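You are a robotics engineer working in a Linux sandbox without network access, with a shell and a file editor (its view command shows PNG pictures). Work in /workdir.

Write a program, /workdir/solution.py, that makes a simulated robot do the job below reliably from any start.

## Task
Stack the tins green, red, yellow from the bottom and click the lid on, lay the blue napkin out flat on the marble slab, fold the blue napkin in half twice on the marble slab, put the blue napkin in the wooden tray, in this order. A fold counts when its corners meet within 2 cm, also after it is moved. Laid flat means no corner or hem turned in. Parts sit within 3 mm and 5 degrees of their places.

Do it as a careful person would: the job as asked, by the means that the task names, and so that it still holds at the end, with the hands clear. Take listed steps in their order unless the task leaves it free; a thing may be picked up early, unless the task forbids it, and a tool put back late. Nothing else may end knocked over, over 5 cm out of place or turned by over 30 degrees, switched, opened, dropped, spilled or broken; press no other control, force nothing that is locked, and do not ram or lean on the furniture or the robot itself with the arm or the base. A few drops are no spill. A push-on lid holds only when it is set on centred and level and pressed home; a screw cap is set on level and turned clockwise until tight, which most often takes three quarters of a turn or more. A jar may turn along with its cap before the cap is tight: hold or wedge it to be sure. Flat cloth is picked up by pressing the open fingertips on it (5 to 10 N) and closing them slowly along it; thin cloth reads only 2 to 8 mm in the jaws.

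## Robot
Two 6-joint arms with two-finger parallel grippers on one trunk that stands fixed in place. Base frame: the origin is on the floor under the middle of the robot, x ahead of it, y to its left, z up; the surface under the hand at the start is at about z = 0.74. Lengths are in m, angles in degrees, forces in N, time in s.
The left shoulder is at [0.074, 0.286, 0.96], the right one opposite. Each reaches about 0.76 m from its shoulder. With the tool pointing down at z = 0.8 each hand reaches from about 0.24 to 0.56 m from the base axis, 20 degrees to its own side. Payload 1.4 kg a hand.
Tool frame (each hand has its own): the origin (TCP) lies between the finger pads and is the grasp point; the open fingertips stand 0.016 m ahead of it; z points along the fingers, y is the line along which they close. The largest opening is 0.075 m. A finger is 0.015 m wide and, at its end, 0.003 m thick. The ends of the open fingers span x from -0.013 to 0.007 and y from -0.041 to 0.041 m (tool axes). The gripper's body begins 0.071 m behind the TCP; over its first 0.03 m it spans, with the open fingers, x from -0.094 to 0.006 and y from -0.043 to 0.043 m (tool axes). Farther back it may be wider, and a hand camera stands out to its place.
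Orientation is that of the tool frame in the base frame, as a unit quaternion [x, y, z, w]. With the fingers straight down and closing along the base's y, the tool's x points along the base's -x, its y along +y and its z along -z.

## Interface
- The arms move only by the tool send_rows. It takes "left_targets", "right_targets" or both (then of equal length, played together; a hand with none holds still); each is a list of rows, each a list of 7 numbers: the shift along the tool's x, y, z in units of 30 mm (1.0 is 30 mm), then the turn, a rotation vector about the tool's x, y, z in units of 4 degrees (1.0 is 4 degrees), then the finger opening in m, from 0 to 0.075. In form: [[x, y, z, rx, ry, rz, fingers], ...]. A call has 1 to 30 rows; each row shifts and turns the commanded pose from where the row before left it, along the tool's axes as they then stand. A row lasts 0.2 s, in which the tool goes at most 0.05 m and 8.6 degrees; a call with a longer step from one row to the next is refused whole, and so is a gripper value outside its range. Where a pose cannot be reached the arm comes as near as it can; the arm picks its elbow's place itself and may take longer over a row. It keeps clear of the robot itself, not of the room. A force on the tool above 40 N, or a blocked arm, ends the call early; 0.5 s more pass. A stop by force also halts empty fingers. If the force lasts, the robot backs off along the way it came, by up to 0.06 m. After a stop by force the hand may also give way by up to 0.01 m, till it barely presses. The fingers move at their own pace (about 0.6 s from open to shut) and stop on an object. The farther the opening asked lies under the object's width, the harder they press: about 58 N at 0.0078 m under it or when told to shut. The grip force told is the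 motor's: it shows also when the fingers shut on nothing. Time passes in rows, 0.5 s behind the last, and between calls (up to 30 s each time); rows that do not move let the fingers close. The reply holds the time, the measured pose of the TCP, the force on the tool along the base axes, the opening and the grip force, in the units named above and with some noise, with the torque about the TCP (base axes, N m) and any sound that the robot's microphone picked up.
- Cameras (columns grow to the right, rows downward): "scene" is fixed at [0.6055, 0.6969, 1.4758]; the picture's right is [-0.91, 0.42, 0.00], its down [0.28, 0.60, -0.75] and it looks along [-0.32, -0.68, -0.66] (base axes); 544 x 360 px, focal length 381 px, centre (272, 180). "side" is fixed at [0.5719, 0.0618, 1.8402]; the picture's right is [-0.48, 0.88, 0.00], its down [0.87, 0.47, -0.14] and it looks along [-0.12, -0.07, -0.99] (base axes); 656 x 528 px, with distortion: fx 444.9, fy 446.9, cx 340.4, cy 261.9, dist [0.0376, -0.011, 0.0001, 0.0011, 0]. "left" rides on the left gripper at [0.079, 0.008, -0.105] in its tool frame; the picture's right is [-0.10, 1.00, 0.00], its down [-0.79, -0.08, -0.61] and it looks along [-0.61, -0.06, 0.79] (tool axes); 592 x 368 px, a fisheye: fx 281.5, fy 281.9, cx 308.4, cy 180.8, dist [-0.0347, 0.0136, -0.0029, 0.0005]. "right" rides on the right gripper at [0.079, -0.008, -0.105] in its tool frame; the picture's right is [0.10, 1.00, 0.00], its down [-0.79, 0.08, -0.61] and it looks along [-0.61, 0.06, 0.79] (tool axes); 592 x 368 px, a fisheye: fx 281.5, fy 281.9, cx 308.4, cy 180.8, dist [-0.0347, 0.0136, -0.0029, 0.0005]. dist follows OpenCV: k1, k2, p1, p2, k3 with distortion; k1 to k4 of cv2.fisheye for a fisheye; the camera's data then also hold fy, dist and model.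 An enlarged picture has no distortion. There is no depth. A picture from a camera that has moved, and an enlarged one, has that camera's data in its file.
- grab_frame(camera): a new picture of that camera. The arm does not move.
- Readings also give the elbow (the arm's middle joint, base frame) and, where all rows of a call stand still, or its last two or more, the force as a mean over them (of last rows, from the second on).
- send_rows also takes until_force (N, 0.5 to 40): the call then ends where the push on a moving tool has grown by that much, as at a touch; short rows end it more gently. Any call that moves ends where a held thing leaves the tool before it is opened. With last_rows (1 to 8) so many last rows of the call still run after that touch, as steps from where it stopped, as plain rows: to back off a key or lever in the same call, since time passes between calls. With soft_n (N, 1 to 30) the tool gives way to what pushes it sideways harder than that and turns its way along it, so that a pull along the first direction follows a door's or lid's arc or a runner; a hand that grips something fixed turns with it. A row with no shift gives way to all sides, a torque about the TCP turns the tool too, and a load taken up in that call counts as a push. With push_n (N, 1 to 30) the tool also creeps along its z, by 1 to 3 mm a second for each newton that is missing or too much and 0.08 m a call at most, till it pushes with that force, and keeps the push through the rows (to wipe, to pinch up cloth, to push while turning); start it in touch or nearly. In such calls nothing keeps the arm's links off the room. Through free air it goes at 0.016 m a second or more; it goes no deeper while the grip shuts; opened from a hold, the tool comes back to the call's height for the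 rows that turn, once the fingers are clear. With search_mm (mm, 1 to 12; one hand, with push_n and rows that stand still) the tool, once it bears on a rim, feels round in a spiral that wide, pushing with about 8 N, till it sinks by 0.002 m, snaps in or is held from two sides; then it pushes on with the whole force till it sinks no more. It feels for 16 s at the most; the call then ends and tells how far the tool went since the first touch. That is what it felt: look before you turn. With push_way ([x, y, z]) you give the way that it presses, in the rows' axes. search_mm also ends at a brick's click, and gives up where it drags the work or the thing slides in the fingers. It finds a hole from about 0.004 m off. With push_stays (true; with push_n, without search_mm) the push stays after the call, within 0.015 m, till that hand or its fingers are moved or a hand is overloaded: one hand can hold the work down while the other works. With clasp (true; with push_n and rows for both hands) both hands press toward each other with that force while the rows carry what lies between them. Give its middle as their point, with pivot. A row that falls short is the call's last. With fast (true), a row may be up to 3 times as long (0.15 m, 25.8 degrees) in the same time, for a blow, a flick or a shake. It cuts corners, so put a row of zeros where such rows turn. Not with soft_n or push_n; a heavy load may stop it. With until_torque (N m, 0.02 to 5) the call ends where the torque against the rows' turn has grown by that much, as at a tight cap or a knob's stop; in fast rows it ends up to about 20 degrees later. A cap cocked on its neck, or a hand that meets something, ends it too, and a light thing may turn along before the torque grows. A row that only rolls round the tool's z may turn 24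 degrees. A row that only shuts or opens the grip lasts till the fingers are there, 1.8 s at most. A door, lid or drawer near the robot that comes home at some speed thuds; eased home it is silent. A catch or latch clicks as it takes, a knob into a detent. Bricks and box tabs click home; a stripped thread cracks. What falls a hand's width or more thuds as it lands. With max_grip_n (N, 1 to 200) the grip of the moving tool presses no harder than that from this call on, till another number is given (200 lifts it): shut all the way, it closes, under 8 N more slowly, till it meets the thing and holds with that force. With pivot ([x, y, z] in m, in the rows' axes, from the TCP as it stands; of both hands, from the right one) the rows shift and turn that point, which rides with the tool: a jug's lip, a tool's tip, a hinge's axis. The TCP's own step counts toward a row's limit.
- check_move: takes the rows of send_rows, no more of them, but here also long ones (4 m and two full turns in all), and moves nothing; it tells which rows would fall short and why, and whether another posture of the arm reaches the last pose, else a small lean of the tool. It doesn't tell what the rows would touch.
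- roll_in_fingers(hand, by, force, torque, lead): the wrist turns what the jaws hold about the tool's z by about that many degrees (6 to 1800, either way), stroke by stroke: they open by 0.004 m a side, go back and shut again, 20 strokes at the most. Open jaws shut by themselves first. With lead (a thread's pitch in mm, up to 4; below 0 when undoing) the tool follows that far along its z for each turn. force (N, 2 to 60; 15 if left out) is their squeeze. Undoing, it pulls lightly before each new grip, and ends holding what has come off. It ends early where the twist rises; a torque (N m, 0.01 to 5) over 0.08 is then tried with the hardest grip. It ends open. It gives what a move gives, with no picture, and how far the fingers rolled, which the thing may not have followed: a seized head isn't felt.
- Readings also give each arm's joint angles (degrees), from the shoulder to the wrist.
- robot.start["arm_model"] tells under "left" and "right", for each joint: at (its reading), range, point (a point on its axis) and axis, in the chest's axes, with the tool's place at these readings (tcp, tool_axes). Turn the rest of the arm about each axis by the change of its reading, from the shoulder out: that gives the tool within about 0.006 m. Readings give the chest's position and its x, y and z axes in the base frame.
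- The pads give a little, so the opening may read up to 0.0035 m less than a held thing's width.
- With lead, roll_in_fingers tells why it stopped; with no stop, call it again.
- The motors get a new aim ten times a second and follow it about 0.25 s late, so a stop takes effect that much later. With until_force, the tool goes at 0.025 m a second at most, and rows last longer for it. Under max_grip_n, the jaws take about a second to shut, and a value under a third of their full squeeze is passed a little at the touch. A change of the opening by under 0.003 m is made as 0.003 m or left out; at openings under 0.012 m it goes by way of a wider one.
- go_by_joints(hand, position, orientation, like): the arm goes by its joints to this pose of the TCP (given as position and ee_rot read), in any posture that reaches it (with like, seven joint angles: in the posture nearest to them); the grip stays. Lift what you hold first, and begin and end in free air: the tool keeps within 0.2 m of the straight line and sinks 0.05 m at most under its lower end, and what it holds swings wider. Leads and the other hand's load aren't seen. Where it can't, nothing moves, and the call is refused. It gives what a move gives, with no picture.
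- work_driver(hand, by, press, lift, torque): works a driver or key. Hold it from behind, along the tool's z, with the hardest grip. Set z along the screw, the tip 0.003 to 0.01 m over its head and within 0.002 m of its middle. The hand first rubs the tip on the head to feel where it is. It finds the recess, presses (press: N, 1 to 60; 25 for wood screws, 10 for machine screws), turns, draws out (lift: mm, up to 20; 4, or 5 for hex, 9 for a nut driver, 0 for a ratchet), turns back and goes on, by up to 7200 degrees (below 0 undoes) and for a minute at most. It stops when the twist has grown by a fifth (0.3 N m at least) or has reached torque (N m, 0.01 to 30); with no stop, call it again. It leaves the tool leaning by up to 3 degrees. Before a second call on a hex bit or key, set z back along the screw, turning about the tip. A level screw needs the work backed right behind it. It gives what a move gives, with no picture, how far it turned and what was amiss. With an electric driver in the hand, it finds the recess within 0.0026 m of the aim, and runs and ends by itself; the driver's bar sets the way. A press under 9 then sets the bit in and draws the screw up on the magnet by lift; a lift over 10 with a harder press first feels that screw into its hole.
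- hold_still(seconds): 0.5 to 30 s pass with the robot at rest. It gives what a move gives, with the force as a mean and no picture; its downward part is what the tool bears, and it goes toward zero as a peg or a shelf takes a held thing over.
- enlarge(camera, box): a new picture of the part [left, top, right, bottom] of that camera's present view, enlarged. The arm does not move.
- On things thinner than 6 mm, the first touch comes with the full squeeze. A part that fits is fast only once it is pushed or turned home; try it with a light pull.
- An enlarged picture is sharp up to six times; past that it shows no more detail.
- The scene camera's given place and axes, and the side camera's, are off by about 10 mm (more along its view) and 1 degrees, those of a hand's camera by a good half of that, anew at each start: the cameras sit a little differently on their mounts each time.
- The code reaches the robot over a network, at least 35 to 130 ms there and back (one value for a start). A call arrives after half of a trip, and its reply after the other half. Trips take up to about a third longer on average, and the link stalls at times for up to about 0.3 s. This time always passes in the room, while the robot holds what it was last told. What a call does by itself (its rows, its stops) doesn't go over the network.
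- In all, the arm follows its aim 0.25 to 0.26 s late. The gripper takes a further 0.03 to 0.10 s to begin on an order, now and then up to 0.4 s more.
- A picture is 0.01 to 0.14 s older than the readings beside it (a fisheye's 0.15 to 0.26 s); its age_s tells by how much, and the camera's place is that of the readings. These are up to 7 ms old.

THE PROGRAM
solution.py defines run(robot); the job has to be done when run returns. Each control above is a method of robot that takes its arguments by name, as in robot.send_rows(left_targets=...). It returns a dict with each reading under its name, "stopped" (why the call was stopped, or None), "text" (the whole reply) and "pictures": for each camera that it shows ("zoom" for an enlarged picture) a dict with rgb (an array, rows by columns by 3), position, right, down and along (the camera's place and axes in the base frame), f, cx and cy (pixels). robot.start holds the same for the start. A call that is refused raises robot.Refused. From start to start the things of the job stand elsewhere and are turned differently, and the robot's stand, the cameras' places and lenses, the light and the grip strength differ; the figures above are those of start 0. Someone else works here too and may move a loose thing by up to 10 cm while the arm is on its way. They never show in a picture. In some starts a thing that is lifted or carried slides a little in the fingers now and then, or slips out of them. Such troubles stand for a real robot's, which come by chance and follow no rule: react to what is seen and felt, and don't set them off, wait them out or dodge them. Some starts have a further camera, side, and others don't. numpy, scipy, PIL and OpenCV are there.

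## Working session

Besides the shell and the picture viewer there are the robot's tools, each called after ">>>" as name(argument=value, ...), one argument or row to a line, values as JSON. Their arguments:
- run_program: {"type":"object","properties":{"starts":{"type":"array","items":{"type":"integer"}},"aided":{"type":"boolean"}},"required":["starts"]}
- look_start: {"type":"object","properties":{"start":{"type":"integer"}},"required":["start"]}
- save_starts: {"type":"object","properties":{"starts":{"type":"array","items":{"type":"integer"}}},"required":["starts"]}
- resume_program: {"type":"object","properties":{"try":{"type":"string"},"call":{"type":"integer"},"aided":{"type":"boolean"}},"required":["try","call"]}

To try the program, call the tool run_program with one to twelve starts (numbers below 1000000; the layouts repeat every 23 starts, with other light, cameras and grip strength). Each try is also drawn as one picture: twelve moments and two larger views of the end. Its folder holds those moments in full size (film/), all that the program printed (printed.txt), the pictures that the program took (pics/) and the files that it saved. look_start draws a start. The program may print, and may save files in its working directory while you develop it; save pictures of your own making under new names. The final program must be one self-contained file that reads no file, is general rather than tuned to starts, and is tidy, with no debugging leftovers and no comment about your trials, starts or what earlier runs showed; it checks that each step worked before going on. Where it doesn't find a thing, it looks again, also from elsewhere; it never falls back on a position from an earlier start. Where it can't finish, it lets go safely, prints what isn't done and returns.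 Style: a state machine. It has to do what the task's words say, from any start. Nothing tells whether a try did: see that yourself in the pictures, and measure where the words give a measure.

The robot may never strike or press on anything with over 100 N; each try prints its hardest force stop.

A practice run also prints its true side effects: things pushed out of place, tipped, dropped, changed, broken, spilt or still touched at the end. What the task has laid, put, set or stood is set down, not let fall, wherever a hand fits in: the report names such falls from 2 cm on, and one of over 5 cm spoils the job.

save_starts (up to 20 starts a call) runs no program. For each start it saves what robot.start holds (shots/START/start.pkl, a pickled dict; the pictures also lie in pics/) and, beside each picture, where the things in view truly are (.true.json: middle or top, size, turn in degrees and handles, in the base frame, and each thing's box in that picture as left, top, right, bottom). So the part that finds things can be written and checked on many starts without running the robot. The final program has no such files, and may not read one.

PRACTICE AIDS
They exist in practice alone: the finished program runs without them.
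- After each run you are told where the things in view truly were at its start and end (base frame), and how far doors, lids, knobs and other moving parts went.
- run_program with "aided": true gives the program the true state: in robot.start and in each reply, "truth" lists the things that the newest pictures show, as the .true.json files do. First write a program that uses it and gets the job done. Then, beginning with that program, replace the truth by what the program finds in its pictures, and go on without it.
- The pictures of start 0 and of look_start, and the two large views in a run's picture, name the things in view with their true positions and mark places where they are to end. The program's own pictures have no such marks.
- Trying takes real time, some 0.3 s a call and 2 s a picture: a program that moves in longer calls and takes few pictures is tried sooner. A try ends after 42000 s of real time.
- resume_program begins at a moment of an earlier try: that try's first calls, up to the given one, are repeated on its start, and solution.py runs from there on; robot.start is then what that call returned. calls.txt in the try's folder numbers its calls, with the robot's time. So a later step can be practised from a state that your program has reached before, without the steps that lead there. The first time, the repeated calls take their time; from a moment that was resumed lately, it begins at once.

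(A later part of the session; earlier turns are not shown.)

```bash
cd /workdir && cat src/a_geometry.py src/b1_view.py
```

```text
"""Stacks and closes a tiffin, then spreads a napkin, folds it twice and puts it in the tray.

Everything is measured with the hand cameras. The marble slab serves as the target against
which the arms are calibrated, and as the reference in every later picture.
"""
import collections
import contextlib
import itertools
from dataclasses import dataclass

import cv2
import numpy as np
from scipy import ndimage
from scipy.optimize import least_squares
from scipy.spatial.distance import cdist
from scipy.spatial.transform import Rotation

HANDS = ("left", "right")
AHEAD, LEFT, UP = np.eye(3)
FINGERS_DOWN = np.diag([-1.0, 1.0, -1.0])

TABLE_HEIGHT = 0.74
SLAB_SIDE, SLAB_THICKNESS = 0.37, 0.01
MARBLE_TINT = np.array([1.06, 1.0, 0.87])

# A tin is placed by the middle line of its bead, the lid by its outer edge.
RIM_RADIUS, RIM_HEIGHT, BEAD_RADIUS = 0.0428, 0.0445, 0.00175
LID_RADIUS, LID_HEIGHT, KNOB_HEIGHT = 0.045, 0.0065, 0.0215
TIN_PITCH, LID_PITCH = 0.04, 0.002
SCAN_STEP = 0.00025

NAPKIN_SIDE = 0.31
TRAY_SIDE, TRAY_WALL, TRAY_FLOOR, TRAY_HEIGHT = 0.215, 0.005, 0.005, 0.022

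JAW_OPEN = 0.075
TIP_AHEAD = 0.016
JOINT_STIFFNESS = np.array([75.0, 75.0, 75.0, 10.0, 10.0, 10.0])


class Setback(Exception):
    """A step did not work out; the job may look again and retry."""


# ---------------------------------------------------------------- geometry

def norm(v):
    return np.linalg.norm(v, axis=-1)


def unit(v):
    v = np.asarray(v, float)
    return v / np.maximum(norm(v), 1e-12)[..., None]


def turn(rotvec):
    rotvec = np.array(rotvec, float)
    return Rotation.from_rotvec(rotvec.reshape(-1, 3)).as_matrix().reshape(rotvec.shape + (3,))


def rotvec_of(matrix):
    return Rotation.from_matrix(matrix).as_rotvec()


def turn_onto(a, b):
    """The smallest rotation that takes direction a to direction b."""
    a, b = unit(a), unit(b)
    axis = np.cross(a, b)
    return turn(unit(axis) * np.arctan2(norm(axis), a @ b))


def pose(axes, origin):
    origin = np.asarray(origin, float)
    result = np.zeros(np.broadcast_shapes(np.shape(axes)[:-2], origin.shape[:-1]) + (4, 4))
    result[..., :3, :3], result[..., :3, 3], result[..., 3, 3] = axes, origin, 1
    return result


def small_pose(six):
    return pose(turn(six[3:6]), six[:3])


def inverse(frame):
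    back = np.swapaxes(frame[..., :3, :3], -1, -2)
    return pose(back, -(back @ frame[..., :3, 3:])[..., 0])


def apply(frame, points):
    """Points given in a frame, in its parent's axes; a stack of frames gives a stack of point lists."""
    origin = frame[:3, 3] if frame.ndim == 2 else frame[..., None, :3, 3]
    return np.asarray(points, float) @ np.swapaxes(frame[..., :3, :3], -1, -2) + origin


def shifted(frame, shift):
    return pose(frame[..., :3, :3], frame[..., :3, 3] + shift)


def blend(a, b, shares):
    shares = np.asarray(shares)[..., None]
    axes = a[:3, :3] @ turn(shares * rotvec_of(a[:3, :3].T @ b[:3, :3]))
    return pose(axes, a[:3, 3] + shares * (b[:3, 3] - a[:3, 3]))


def gap(a, b):
    """Distance (m) and angle (degrees) between two poses."""
    step = inverse(a) @ b
    return norm(step[..., :3, 3]), np.degrees(norm(rotvec_of(step[..., :3, :3])))


def at_height(xy, z):
    xy = np.asarray(xy, float)[..., :2]
    return np.concatenate([xy, np.broadcast_to(z, xy.shape[:-1])[..., None]], axis=-1)


def level(v):
    return at_height(v, 0.0)


def heading(angle):
    return np.stack([np.cos(angle), np.sin(angle), np.zeros_like(angle, float)], axis=-1)


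def bearing(v):
    return np.arctan2(v[..., 1], v[..., 0])


def wrap(angle, period=2 * np.pi):
    return (angle + period / 2) % period - period / 2


def yawed(angle):
    return turn(np.asarray(angle)[..., None] * UP)


def ring(centre, radius, count=12):
    return centre + radius * heading(np.arange(count) * 2 * np.pi / count)


def disc(centre, radius):
    return np.concatenate([ring(centre, radius), ring(centre, 0.6 * radius, 8), ring(centre, 0.25 * radius, 4)])


def tamed(misses, scale):
    """Misses for a least-squares fit in which those far beyond scale count little."""
    return scale * np.sign(misses) * np.sqrt(np.log1p((misses / scale) ** 2))


def combinations(*ranges):
    return [axis.ravel() for axis in np.meshgrid(*ranges, indexing="ij")]


def hand_pose(tip, yaw, tilt, towards=None):
    """Fingers down at tip, the camera facing yaw, then tilted to point towards a bearing (yaw if none)."""
    axis = np.cross(heading(yaw if towards is None else towards), UP)
    return pose(turn(axis * np.asarray(tilt)[..., None]) @ yawed(yaw) @ FINGERS_DOWN, tip)


@dataclass
class Square:
    """A level square, given by the middle of its top."""
    centre: np.ndarray
    yaw: float
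    side: float

    def outward(self, index):
        return heading(self.yaw + np.asarray(index) * np.pi / 2)

    def outline(self, per_side=1):
        sides, shares = combinations(np.arange(4), np.linspace(-1, 1, per_side, endpoint=False))
        return self.centre + self.side / 2 * (self.outward(sides) + shares[:, None] * self.outward(sides + 1))

    def beyond(self, points):
        """How far points lie outside of the square, seen from above."""
        return np.abs((points - self.centre) @ self.outward([0, 1]).T).max(-1) - self.side / 2


# ---------------------------------------------------------------- arm kinematics

class Chain:
    """One arm up to the point between its fingertips: a turret, three parallel hinges, a yaw and a roll."""

    def __init__(self, model, chest):
        used = [i for i, axis in enumerate(model["axis"]) if norm(axis) > 0.5]
        self.home = np.radians(model["at"])[used]
        self.limits = np.radians(model["range"])[used]
        self.points = apply(chest, model["point"])[used]
        self.axes = unit(np.array(model["axis"])[used] @ chest[:3, :3].T)
        tool_axes = turn(rotvec_of(np.array(model["tool_axes"]).T))
        self.tool = chest @ pose(tool_axes, model["tcp"] + TIP_AHEAD * tool_axes[:, 2])
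        self.foot = self.points[0]
        along = np.linalg.lstsq(np.c_[self.axes[4], -self.axes[5]], self.points[5] - self.points[4], rcond=None)[0]
        self.points[4] = self.points[5] = self.points[5] + along[1] * self.axes[5]
        self.wrist_in_tool = apply(inverse(self.tool), self.points[5])
        outward = unit(np.cross(self.axes[1], UP))
        outward *= np.sign(outward @ (self.points[3] - self.foot))
        flat = np.c_[(self.points - self.foot) @ outward, self.points[:, 2]]
        self.shoulder = flat[1]
        self.lengths = norm(np.diff(flat[1:5], axis=0))
        hinge, last_link = np.cross(outward, UP), unit(self.points[4] - self.points[3])
        natural = [UP, hinge, hinge, hinge, np.cross(last_link, hinge), self.tool[:3, 2]]
        self.signs = np.sign(np.sum(self.axes * natural, axis=1))
        self.zero = self.home - self.signs * self._natural_angles(self.tool)[0]

    def links(self, angles):
        """The motion of each link from its home place."""
        turns = turn(self.axes * (angles - self.home)[..., None])
        steps = pose(turns, self.points - (turns @ self.points[..., None])[..., 0])
        return np.stack(list(itertools.accumulate(np.moveaxis(steps, -3, 0), np.matmul)), axis=-3)

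    def forward(self, angles):
        return self.links(angles)[..., 5, :, :] @ self.tool

    def joints(self, angles):
        """A point on each joint's axis, and the axes."""
        links = self.links(angles)
        turns = links[..., :3, :3]
        return (turns @ self.points[..., None])[..., 0] + links[..., :3, 3], (turns @ self.axes[..., None])[..., 0]

    def torques(self, angles, point, force):
        """The joint torques that exert a force at a point of the hand."""
        points, axes = self.joints(angles)
        return np.sum(np.cross(point[..., None, :] - points, force) * axes, -1)

    def _natural_angles(self, tool):
        x_axis, z_axis = tool[..., :3, 0], tool[..., :3, 2]
        wrist = tool[..., :3, :3] @ self.wrist_in_tool + tool[..., :3, 3]
        swing = bearing(wrist - self.foot)
        outward = heading(swing)
        hinge = np.cross(outward, UP)
        pitch = np.arctan2(z_axis[..., 2], np.sum(z_axis * outward, -1))
        yaw = np.arcsin(np.clip(np.sum(z_axis * hinge, -1), -1, 1))
        yaw_axis = unit(np.cross(z_axis, hinge))
        roll = np.arctan2(np.sum(np.cross(yaw_axis, x_axis) * z_axis, -1), np.sum(yaw_axis * x_axis, -1))
        upper, fore, last = self.lengths
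        reach = norm((wrist - self.foot)[..., :2]) - last * np.cos(pitch) - self.shoulder[0]
        rise = wrist[..., 2] - last * np.sin(pitch) - self.shoulder[1]
        cosine = (reach ** 2 + rise ** 2 - upper ** 2 - fore ** 2) / (2 * upper * fore)
        bend = -np.arccos(np.clip(cosine, -1, 1))
        lift = np.arctan2(rise, reach) - np.arctan2(fore * np.sin(bend), upper + fore * np.cos(bend))
        return np.stack([swing, lift, bend, wrap(pitch - lift - bend), yaw, roll], -1), cosine

    def solve(self, tool):
        """Joint angles for tool poses, and the degrees left to the nearest limit or to a straight elbow."""
        natural, cosine = self._natural_angles(tool)
        angles = self.zero + self.signs * natural
        room = np.minimum(angles - self.limits[:, 0], self.limits[:, 1] - angles).min(-1)
        elbow_room = -natural[..., 2] - np.radians(12) - 3 * np.maximum(cosine - 1, 0)
        return angles, np.degrees(np.minimum(room, elbow_room))


# ---------------------------------------------------------------- pictures

class View:
    """A picture with its lens and the pose from which it was taken."""

    def __init__(self, picture):
        self.rgb = np.asarray(picture["rgb"], np.float32)
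        self.size = np.array(self.rgb.shape[1::-1])
        self.focal = np.array([picture["f"], picture.get("fy", picture["f"])])
        self.centre = np.array([picture["cx"], picture["cy"]]) - 0.5
        self.fisheye = [*picture["dist"][::-1], 1] if picture.get("model") == "fisheye" else None
        axes = np.c_[picture["right"], picture["down"], picture["along"]]
        self.frame = pose(turn(rotvec_of(axes)), picture["position"])
        self.free = np.ones(self.rgb.shape[:2], np.uint8)

    @property
    def eye(self):
        return self.frame[:3, 3]

    def pixels(self, local):
        if self.fisheye is None:
            return local[..., :2] / np.maximum(local[..., 2:], 1e-3) * self.focal + self.centre
        angle = np.arctan2(norm(local[..., :2]), local[..., 2])
        bent = angle * np.polyval(self.fisheye, angle ** 2)
        return unit(local[..., :2]) * bent[..., None] * self.focal + self.centre

    def project(self, points):
        return self.pixels(apply(inverse(self.frame), points))

    def rays(self, pixels):
        """Directions in the camera's axes."""
        plane = (np.asarray(pixels, float) - self.centre) / self.focal
        if self.fisheye is None:
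            return unit(at_height(plane, 1.0))
        angles = np.linspace(0, 1.5, 400)
        angle = np.interp(norm(plane), angles * np.polyval(self.fisheye, angles ** 2), angles)
        return at_height(unit(plane) * np.sin(angle)[..., None], np.cos(angle))

    def read(self, pixels, image=None):
        image = self.rgb if image is None else image
        places = np.clip(pixels, -9, 3e4).astype(np.float32).reshape(-1, pixels.shape[-2], 2)
        return cv2.remap(image, places, None, cv2.INTER_LINEAR).reshape(pixels.shape[:-1] + image.shape[2:])

    def sample(self, points, image=None):
        return self.read(self.project(points), image)

    def shows(self, points):
        return self.sample(points, self.free) > 0

    def cover(self, points):
        """Marks what lies behind the convex body with these corners as hidden."""
        local = apply(inverse(self.frame), points)
        local = local[local[:, 2] > 0.01]
        if len(local) > 2:
            cv2.fillConvexPoly(self.free, cv2.convexHull(self.pixels(local).round().astype(np.int32)), 0)


class Plan:
    """A square grid on a level plane, for looking at pictures from above."""

    def __init__(self, centre, reach, cell):
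        self.cell = cell
        self.origin = np.asarray(centre) - [reach, reach, 0]
        count = int(round(2 * reach / cell)) + 1
        self.points = self.place(np.dstack(np.meshgrid(np.arange(count), np.arange(count))))

    def place(self, cells):
        return self.origin + level(np.asarray(cells) * self.cell)

    def cells(self, points):
        return (points - self.origin)[..., :2] / self.cell

    def best(self, score):
        return self.points[np.unravel_index(np.argmax(score), score.shape)]


def peak_offset(before, peak, after):
    """Where the parabola through three samples has its top, from the middle one."""
    return 0.5 * (before - after) / np.minimum(before - 2 * peak + after, -1e-9)


# ---------------------------------------------------------------- the slab and the fingertips

def looks_like_marble(rgb):
    red, green, blue = np.moveaxis(rgb, -1, 0)
    return (blue > 0.64 * red) & (blue < 1.1 * red) & (green > 105) & (green > 0.8 * red)


def looks_like_wood(rgb):
    red, green, blue = np.moveaxis(rgb, -1, 0)
    return (blue < 0.62 * red) & (red > 70) & (green > 0.58 * red) & (green < 0.95 * red)


def best_square(plan, votes, side):
    """The square with most votes inside and fewest around it, after its score (1 at best)."""
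    best = (-np.inf, None)
    for yaw in np.radians(np.arange(-45, 45, 3)):
        patch = Plan(np.zeros(3), round(0.9 * side / plan.cell) * plan.cell, plan.cell)
        beyond = Square(np.zeros(3), yaw, side).beyond(patch.points)
        inside, around = beyond < 0, (beyond >= 0) & (beyond < 0.08 * side)
        score = cv2.filter2D(votes, -1, (inside / inside.sum() - around / around.sum()) / 2)
        if score.max() > best[0]:
            best = (score.max(), Square(plan.best(score), yaw, side))
    return best


def find_slab(view):
    """The slab's rough place in a view, and how well a marble square on wood fits there."""
    plan = Plan([0.45, 0.0, TABLE_HEIGHT + SLAB_THICKNESS], 0.8, 0.008)
    rgb = view.sample(plan.points)
    return best_square(plan, (looks_like_marble(rgb) * 1.0 - looks_like_wood(rgb)) * view.shows(plan.points), SLAB_SIDE)


def slab_edges(view, slab, doubt):
    """Rays to the slab's top edges, sought within doubt (radians): rows of side number and direction."""
    found = [np.zeros((0, 4))]
    steps = np.arange(-2 * int(doubt * view.focal[0]) - 36, 2 * int(doubt * view.focal[0]) + 37) / 2
    for side in range(4):
        out, along = slab.outward([side, side + 1])
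        edge = slab.centre + slab.side * (out / 2 + np.linspace(-0.475, 0.475, 50)[:, None] * along)
        start = view.project(edge)
        across = unit(view.project(edge + 0.002 * along) - start)[:, ::-1] * [1, -1]
        across *= np.sign(np.sum(across * (view.project(edge + 0.002 * out) - start), 1))[:, None]
        scan = start[:, None] + across[:, None] * steps[:, None]
        rgb = view.read(scan)
        smooth = ndimage.uniform_filter1d(rgb, 8, axis=1)
        fall = -ndimage.gaussian_filter1d(rgb[..., 2], 1.6, axis=1, order=1)
        likely = ((fall > 4) & (fall > np.roll(fall, 1, 1)) & (fall >= np.roll(fall, -1, 1))
                  & np.roll(looks_like_marble(smooth), 8, 1) & np.roll(looks_like_wood(smooth), -26, 1)
                  & (ndimage.minimum_filter1d(view.read(scan, view.free), 25, axis=1) > 0))
        likely[:, :30] = likely[:, -30:] = False
        rows = np.flatnonzero(likely.any(1))
        if len(rows) < 8:
            continue
        at = np.argmax(fall * likely, 1)[rows]
        offset = steps[at] + peak_offset(fall[rows, at - 1], fall[rows, at], fall[rows, at + 1]) / 2
        rays = view.rays(start[rows] + across[rows] * offset[:, None])
        first, second = np.triu_indices(len(rays), 4)
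        in_line = np.abs(unit(np.cross(rays[first], rays[second])) @ rays.T) < 0.0015
        rays = rays[in_line[in_line.sum(1).argmax()]]
        if len(rays) >= 8:
            found.append(np.c_[np.full(len(rays), side), rays])
    return np.concatenate(found)


def edge_misfit(frame, edges, slab):
    """The angles by which edge rays from a camera pose miss the slab's edges, in units of their noise."""
    out, along = slab.outward(edges[:, 0]), slab.outward(edges[:, 0] + 1)
    normals = unit(np.cross(slab.centre + slab.side / 2 * out - frame[:3, 3], along))
    return np.sum(normals * (edges[:, 1:] @ frame[:3, :3].T), 1) / 0.002


def white_balance(views, slab):
    """Gains for the colour channels that give the marble its usual tint."""
    rgb = np.array([view.sample(Plan(slab.centre, 0.12, 0.01).points) for view in views])
    rgb = rgb[looks_like_marble(rgb) & (rgb.max(-1) < 245)]
    return MARBLE_TINT / np.median(rgb / rgb[:, 1:2], axis=0)


def find_fingertips(view, expected):
    """Rays to the two dark fingertips seen against the slab near the expected pixels, or None."""
    grey = cv2.GaussianBlur(view.rgb.mean(2), (0, 0), 1.0)
    reach = int(0.09 * view.focal[0])
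    tips = []
    for column, row in expected.round().astype(int):
        left, top = max(column - reach, 0), max(row - reach, 0)
        patch = grey[top:row + reach, left:column + reach]
        bright, dark = np.percentile(patch, [70, 2])
        if dark > 0.6 * bright:
            return None
        labels, _ = ndimage.label(patch < (bright + dark) / 2)
        rows, columns = np.nonzero(labels == np.bincount(labels[-1], labels[-1] > 0).argmax())
        if rows.min() < 3:
            return None
        end = rows <= rows.min() + 0.008 * view.focal[0]
        tips.append([left + columns[end].mean(), top + rows.min() - 0.5])
    return view.rays(tips)
```

```bash
cd /workdir && cat src/b3_napkin.py src/e_cloth.py src/f_job.py; ls exp; cat exp/common.py
```

```text
# ---------------------------------------------------------------- seeing the napkin and the tray

def looks_like_tray(rgb):
    red, green, blue = np.moveaxis(rgb, -1, 0)
    return (2 * green < 0.96 * (red + blue)) & (red > 1.3 * blue) & (green > 0.42 * red) & (red > 45)


def find_tray(view, around):
    """The tray's place near a point, on that level, and how well a reddish square fits there."""
    plan = Plan(around, 0.3, 0.003)
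    votes = (2.0 * looks_like_tray(view.sample(plan.points)) - 1) * view.shows(plan.points)
    return best_square(plan, votes, TRAY_SIDE)


def blueness(rgb):
    return np.log((rgb[..., 2] + 12) / (rgb[..., 0] + 12))


def morph(mask, operation, radius):
    kernel = cv2.getStructuringElement(cv2.MORPH_ELLIPSE, (2 * radius + 1, 2 * radius + 1))
    return cv2.morphologyEx(mask.astype(np.uint8), operation, kernel) > 0


def fit_line(points, start, end, doubt=0.02):
    """Shifts the ends of a stretch sideways, by about doubt at most, onto the line that most of the points follow."""
    along = unit(level(end - start))
    across = np.cross(UP, along)
    shares = (points - start) @ along / norm(level(end - start))
    shifts = consensus(np.c_[1 - shares, shares], (points - start) @ across, np.ones(len(points)), np.full(2, doubt), 0.003)
    return np.array([start, end]) + shifts[:, None] * across


class Cloth:
    """The napkin's silhouette on a plan with millimetre cells, pieced together from views."""

    def __init__(self, plan, views):
        self.plan = plan
        self.shown, self.blue, stripes = np.zeros((3, *plan.points.shape[:2]), bool)
        for view in views:
            rgb, fresh = view.sample(plan.points), view.shows(plan.points) & ~self.shown
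            blue = morph(fresh & (blueness(rgb) > 0.28), cv2.MORPH_OPEN, 1)
            if blue.any():
                stripes |= fresh & (blueness(rgb) > -0.09) & (rgb[..., 1] < 2.15 * np.median(rgb[blue, 1]))
            self.shown |= fresh
            self.blue |= blue
        stripes = morph(stripes & morph(self.blue, cv2.MORPH_DILATE, 9), cv2.MORPH_OPEN, 2)
        labels, _ = ndimage.label(ndimage.binary_fill_holes(morph(self.blue | stripes, cv2.MORPH_CLOSE, 9)))
        self.mask = (labels > 0) & (labels == np.bincount(labels.ravel(), self.blue.ravel()).argmax())
        self.share = self.mask.sum() * (plan.cell / NAPKIN_SIDE) ** 2
        if self.share < 0.03:
            raise Setback("the napkin is not in sight")
        self.centre = plan.points[self.mask].mean(0)
        self.hidden = plan.points[morph(self.mask, cv2.MORPH_DILATE, 12) & ~self.shown][::40]
        columns, rows = cv2.findContours(self.mask.astype(np.uint8), cv2.RETR_EXTERNAL, cv2.CHAIN_APPROX_NONE)[0][0][::3, 0].T
        border = plan.points[rows, columns]
        in_view = morph(self.shown, cv2.MORPH_ERODE, 6)[rows, columns]
        self.outline = border[in_view]
        self.inward = unit(np.cross(np.roll(border, -6, 0) - np.roll(border, 6, 0), UP))[in_view]
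        self.hemness = np.real(self._weave()[rows, columns][in_view] * np.exp(-4j * bearing(self.inward)))

    def _weave(self):
        """The local direction of the check, as complex numbers with four times its bearing."""
        down, across = np.gradient(cv2.GaussianBlur(self.blue.astype(np.float32), (0, 0), 2))
        weights = np.hypot(down, across) * morph(self.mask, cv2.MORPH_ERODE, 4)
        angles = 4 * np.arctan2(down, across)
        real, imaginary, total = (cv2.GaussianBlur(weights * part, (0, 0), 14) for part in (np.cos(angles), np.sin(angles), 1))
        return (real + 1j * imaginary) / (total + 1e-4)

    def near_hem(self):
        """The right and left end of the longest straight piece of outline that faces the robot."""
        points = self.outline[(self.inward[:, 0] > 0.7) & (self.hemness > 0)]
        if len(points) < 10:
            return np.array([self.centre, self.centre])
        start, end = fit_line(points, *(np.median(points, 0) + [[0, -0.15, 0], [0, 0.15, 0]]), 0.06)
        along = unit(end - start)
        places = (self.outline[norm(np.cross(level(self.outline - start), along)) < 0.012] - start) @ along
        return start + np.array([[places.min()], [places.max()]]) * along

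    def corners(self):
        """The corners of the best four-sided figure: near right, far right, far left, near left."""
        box = self.plan.place(cv2.boxPoints(cv2.minAreaRect(self.plan.cells(self.outline).astype(np.float32))))
        box = at_height(box[np.argsort(bearing(box - box.mean(0)))], self.centre[2])
        lines = []
        for start, end in zip(box, np.roll(box, -1, 0)):
            inward = np.cross(UP, unit(end - start))
            points = self.outline[(self.inward @ inward > 0.8) & ((self.outline - start) @ inward < 0.05)]
            lines.append(np.cross(*at_height(fit_line(points, start, end), 1.0)))
        crossings = np.cross(np.roll(lines, 1, 0), lines)
        return at_height(crossings / crossings[:, 2:], self.centre[2])

    def gaps(self, points):
        """How far points lie from the outline."""
        return cdist(points[:, :2], self.outline[:, :2]).min(1)

    def edge_offset(self, point, inward, doubt=0.03, reach=0.025):
        """How far the outline lies inward of where it was expected to pass a point, or None if it is not seen there."""
        offsets, beside = (self.outline - point) @ inward, (self.outline - point) @ np.cross(UP, inward)
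        near = (self.inward @ inward > 0.8) & (np.abs(offsets) < doubt) & (np.abs(beside) < reach)
        return np.median(offsets[near]) if near.sum() >= 4 else None


# ---------------------------------------------------------------- handling cloth

@dataclass
class Bite:
    """Where a hand pinches the cloth, the bearing along which its jaws close, and the points it then goes through."""
    point: np.ndarray
    closing: float
    way: list


class ClothHands:
    """Pinching cloth up, carrying it and letting it go, with one hand or both."""

    def __init__(self, rig):
        self.rig = rig

    # ------------------------------------------------------------ planning

    def pinch_options(self, arm, bite, twist, keenness):
        """The cheapest hand poses for a bite that is to be turned by twist, with both fingertips level, and their costs."""
        rolls, tilts = np.radians(combinations(np.arange(-112, 113, 8), np.arange(-42, 46, 6)))
        yaws = arm.outward(bite.point) + rolls
        lowest_edge = np.clip(0.05 * tilts, -0.008, 0.006)[:, None] * [1, 0, 0]
        poses = hand_pose(bite.point, yaws, tilts) @ pose(np.eye(3), -lowest_edge)
        overturn = np.maximum(np.abs(yaws + twist - arm.outward(bite.way[-1])) - 1.85, 0)
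        costs = (sum(self.rig.strain(arm, shifted(poses, lift * UP), 0.04, other_balls=NO_ARM) for lift in (0, 0.035))
                 + keenness * (wrap(yaws + np.pi / 2 - bite.closing, np.pi) ** 2 + overturn ** 2) + tilts ** 2 + 0.02 * rolls ** 2)
        cheapest = np.argsort(costs)[:100]
        return poses[cheapest], costs[cheapest]

    def plan_pinches(self, bites, twist=0.0, keenness=3.0):
        """A pose for each hand's bite, and their cost."""
        poses, costs = zip(*(self.pinch_options(arm, bite, twist, keenness) for arm, bite in bites.items()))
        total = costs[0]
        if len(bites) == 2:
            first, second = (arm.balls(arm.solve(options)[0], 0.04) for arm, options in zip(bites, poses))
            apart = arms_apart(first[:, None], second)
            total = costs[0][:, None] + costs[1] + np.where(apart > 0.012, np.maximum(1 - apart / 0.04, 0), np.inf)
        picks = np.unravel_index(total.argmin(), total.shape)
        return {arm: options[pick] for arm, options, pick in zip(bites, poses, picks)}, total.min()

    def nearest_route(self, arm, start, wishes, other_balls):
        """Hand poses at the wished places, turned no more than reach and room demand, least of all at the end."""
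        rolls, outward, sideways = np.radians(combinations(np.arange(-60, 61, 15), np.arange(-45, 91, 15), np.arange(-45, 46, 15)))
        bearings = arm.outward(wishes[:, None, :3, 3])
        leans = outward[:, None] * heading(bearings - np.pi / 2) + sideways[:, None] * heading(bearings)
        options = pose(turn(leans) @ yawed(rolls) @ wishes[:, None, :3, :3], wishes[:, None, :3, 3])
        weights = 0.5 + 8 * np.linspace(0, 1, len(wishes))[:, None] ** 8
        costs = 3 * self.rig.strain(arm, options, 0.025, other_balls=other_balls) + weights * (norm(leans) ** 2 + 2 * rolls ** 2)
        return self.rig.cheapest_route(arm, options, costs, start)

    def plan_carry(self, starts, ways, twist=0.0, lean=0.0):
        """Routes through each hand's points, and their cost; the hands turn by twist and end leaning into the last leg."""
        ways = {arm: np.array([starts[arm][:3, 3], *way]) for arm, way in ways.items()}
        legs = np.diff(list(ways.values()), axis=1)
        counts = np.ceil(norm(legs).max(0) / 0.04).astype(int)
        shares = np.linspace(0, 1, counts.sum() + 1)[1:]
        lean_axis = np.cross(UP, unit(level(legs[:, -1].sum(0))))
        turns = turn(lean * shares[:, None] ** 2 * lean_axis) @ yawed(twist * np.minimum(2 * shares, 1))
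        wishes = {arm: pose(turns @ starts[arm][:3, :3],
                            np.concatenate([np.linspace(a, b, n + 1)[1:] for a, b, n in zip(way, way[1:], counts)]))
                  for arm, way in ways.items()}
        plans = []
        for order in itertools.permutations(ways):
            routes, total = dict(wishes), 0.0
            for arm in order:
                other = self.rig.other(arm)
                balls = other.balls(other.solve(routes[other])[0], 0.025)[:, None] if other in routes else None
                routes[arm], cost = self.nearest_route(arm, starts[arm], wishes[arm], balls)
                total += cost
            plans.append((routes, total / len(shares)))
        return min(plans, key=lambda plan: plan[1])

    # ------------------------------------------------------------ doing

    @staticmethod
    def holds_cloth(arm):
        return 0.0008 < arm.opening < 0.02

    def pinch(self, poses, width, force):
        """Takes hold of the cloth with each hand; one that comes up empty tries again, wider and harder."""
        for arm, target in poses.items():
            self.rig.travel(arm, shifted(target, 0.035 * UP - 0.025 * target[:3, 2]), width)
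        for extra in range(3):
            self.draw_together(poses, width + 0.008 * extra, force + 2 * extra)
            poses = {arm: target for arm, target in poses.items() if not self.holds_cloth(arm)}
            if not poses:
                return
            self.rig.follow({arm: [shifted(target, 0.02 * UP)] for arm, target in poses.items()}, 0.01)
        raise Setback("the cloth did not come up between the fingers")

    def draw_together(self, poses, width, force):
        """Presses the open fingertips on the cloth and closes them slowly."""
        rig = self.rig
        rig.set_jaws(dict.fromkeys(poses, width))
        over = {arm: shifted(target, 0.006 * UP) for arm, target in poses.items()}
        rig.follow({arm: [shifted(target, 0.025 * UP), target] for arm, target in over.items()}, 0.015)
        rig.settle(over, 0.0012, 4)
        relaxed = {arm: arm.aim for arm in poses}
        rig.press({arm: -(force + 1.5) * UP for arm in poses}, 3)
        openings = np.r_[np.arange(width, 0.005, -0.004), 0]
        with contextlib.suppress(Setback):
            rig.send({arm: [arm.aim] * len(openings) for arm in poses}, dict.fromkeys(poses, openings))
        rig.set_jaws(dict.fromkeys(poses, 0.0))
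        rig.swing(relaxed, 0.01)

    def release(self, arms):
        rig = self.rig
        rig.set_jaws(dict.fromkeys(arms, 0.025))
        steps = np.array([[0.012, 0], [0.024, 0], [0.035, 0.002], [0.04, 0.015], [0.04, 0.035]])
        rig.follow({arm: self.nearest_route(arm, arm.pose, shifted(arm.pose, steps @ [-arm.pose[:3, 2], UP]), None)[0]
                    for arm in arms}, 0.014)

    def smooth(self, arm, point, outward):
        """Pins the cloth at a point with one fingertip while the other sweeps outward just above it."""
        rig = self.rig
        start = self.plan_pinches({arm: Bite(point + 0.03 * outward, bearing(outward), [point])})[0][arm]
        start = shifted(start, 0.005 * UP - 0.03 * outward)
        outward = start[:3, 1] * np.sign(start[:3, 1] @ outward)
        start[:3, :3] = turn_onto(outward, outward + 0.05 * UP) @ start[:3, :3]
        rig.travel(arm, shifted(start, 0.04 * UP), 0.004)
        rig.go(arm, start, 0.015)
        rig.settle({arm: start}, 0.0015, 3)
        rig.press({arm: -6 * UP})
        openings = np.linspace(0.011, JAW_OPEN, 12)
        track = arm.solve(shifted(start, openings[:, None] / 2 * (outward + 0.05 * UP)))[0]
        rig.send({arm: track + arm.aim - arm.solve(start)[0]}, {arm: openings})
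        rig.go(arm, shifted(arm.pose, 0.05 * UP), 0.015)


# ---------------------------------------------------------------- the job

class Job:
    """The state machine: each state is a method that returns the name of the next one."""

    def __init__(self, robot):
        self.rig = Rig(robot)
        self.tiffin = Tiffin(self.rig)
        self.state = "calibrate"
        self.visits = collections.Counter()

    def calibrate(self):
        self.rig.locate_slab()
        self.rig.calibrate()
        return "find_parts"

    def find_parts(self):
        if self.tiffin.next is None:
            return "find_napkin"
        self.tiffin.survey()
        return "move_part"

    def move_part(self):
        self.tiffin.move_next()
        return "move_part" if self.tiffin.next else "find_napkin"

    def find_napkin(self):
        for arm in self.rig.arms:
            self.rig.rest(arm)
        return "done"

    def make_safe(self):
        self.tiffin.put_back()

    def step(self):
        try:
            self.state = getattr(self, self.state)()
        except (Setback, self.rig.robot.Refused) as setback:
            self.note(setback)
            self.state = {"calibrate": "calibrate", "find_napkin": "done"}.get(self.state, "find_parts")
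            with contextlib.suppress(Setback, self.rig.robot.Refused):
                self.make_safe()

    def note(self, setback):
        pass

    def run(self):
        while self.state != "done" and self.visits[self.state] < (12 if self.state == "move_part" else 5):
            self.visits[self.state] += 1
            self.step()


def run(robot):
    Job(robot).run()
c1.py
c2.py
c3.py
c4.py
cal3.py
cal4.py
calib.py
common.py
d1.py
d2.py
d3.py
d4.py
d5.py
d6.py
d7.py
d8.py
e1.py
geom0.py
ident.py
lib0.py
probe.py
t1.py
view0.py
ex,ey=np.eye(3)[:2]
def sc(rig,c=None): fixed('scene',rig.slab.centre+0.03*UP if c is None else c,0.2)
def done(rig,H,arms,at=None):
    at=rig.slab.centre if at is None else at
    H.release(arms); nap('released')
    for a in rig.arms: rig.rest(a)
    fixed('side',at,0.2); sc(rig,at); return at_height(nap(),rig.slab.centre[2])
def midfold(rig,H,pts,end,d,width,force,run=0.30,hang=0.165):
    # pts: arm->point ; end: middle of fold line at the end ; d: drag direction
    arms=list(pts); p=np.array(list(pts.values())); m=p.mean(0); line=bearing(p[0]-p[1]); tw=wrap(bearing(d)+np.pi/2-line,np.pi)
    def at(c,z,t): return c+z*UP+(p-m)@yawed(t).T
    s=end-run*d
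    W=np.array([at(m,0.08,0),at((m+s)/2,hang+0.01,tw/2),at(s,hang,tw),at(end-0.19*d,0.11,tw),at(end-0.08*d,0.04,tw),at(end,0.03,tw)])
    bites={a:Bite(p[i],line+np.pi/2,W[:,i]) for i,a in enumerate(arms)}
    P,c1=H.plan_pinches(bites,tw); routes,c2=H.plan_carry(P,{a:b.way for a,b in bites.items()},tw,0.9); log([desc(q) for q in P.values()],c1,[desc(r[-1]) for r in routes.values()],c2)
    H.pinch(P,width,force); nap('pinched')
    k=int(np.argmin(norm(routes[arms[0]][:,:3,3]-W[2,0])))+1
    rig.follow({a:r[:k] for a,r in routes.items()},0.02); nap('hung'); sc(rig,s+0.08*UP)
    rig.follow({a:r[k:] for a,r in routes.items()},0.02); nap('laid')
    return done(rig,H,arms)
def flipfold(rig,H,hems,goals,d,bite,width,force,hrel=0.025,lean=0.9,short=0.012):
    t=np.array([0.1,0.25,0.5,0.75,0.9,1])[:,None]; hz=np.array([0.04,0.085,0.125,0.085,0.045,hrel])[:,None]
    bites={}
    for a in hems:
        p=hems[a]+(bite-width/2)*d; g=goals[a]-(bite+short)*d
        bites[a]=Bite(p,bearing(d),p+t*(g-p)+hz*UP)
    P,c1=H.plan_pinches(bites); routes,c2=H.plan_carry(P,{a:b.way for a,b in bites.items()},0,lean); log([desc(q) for q in P.values()],c1,[desc(r[-1]) for r in routes.values()],c2)
    H.pinch(P,width,force); nap('pinched')
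    rig.follow({a:r[:7] for a,r in routes.items()},0.02); sc(rig)
    rig.follow({a:r[7:] for a,r in routes.items()},0.02); nap('carried'); log([a.tip for a in P])
    for a in P: close_up(rig,a,0.09)
    return done(rig,H,list(P))
```

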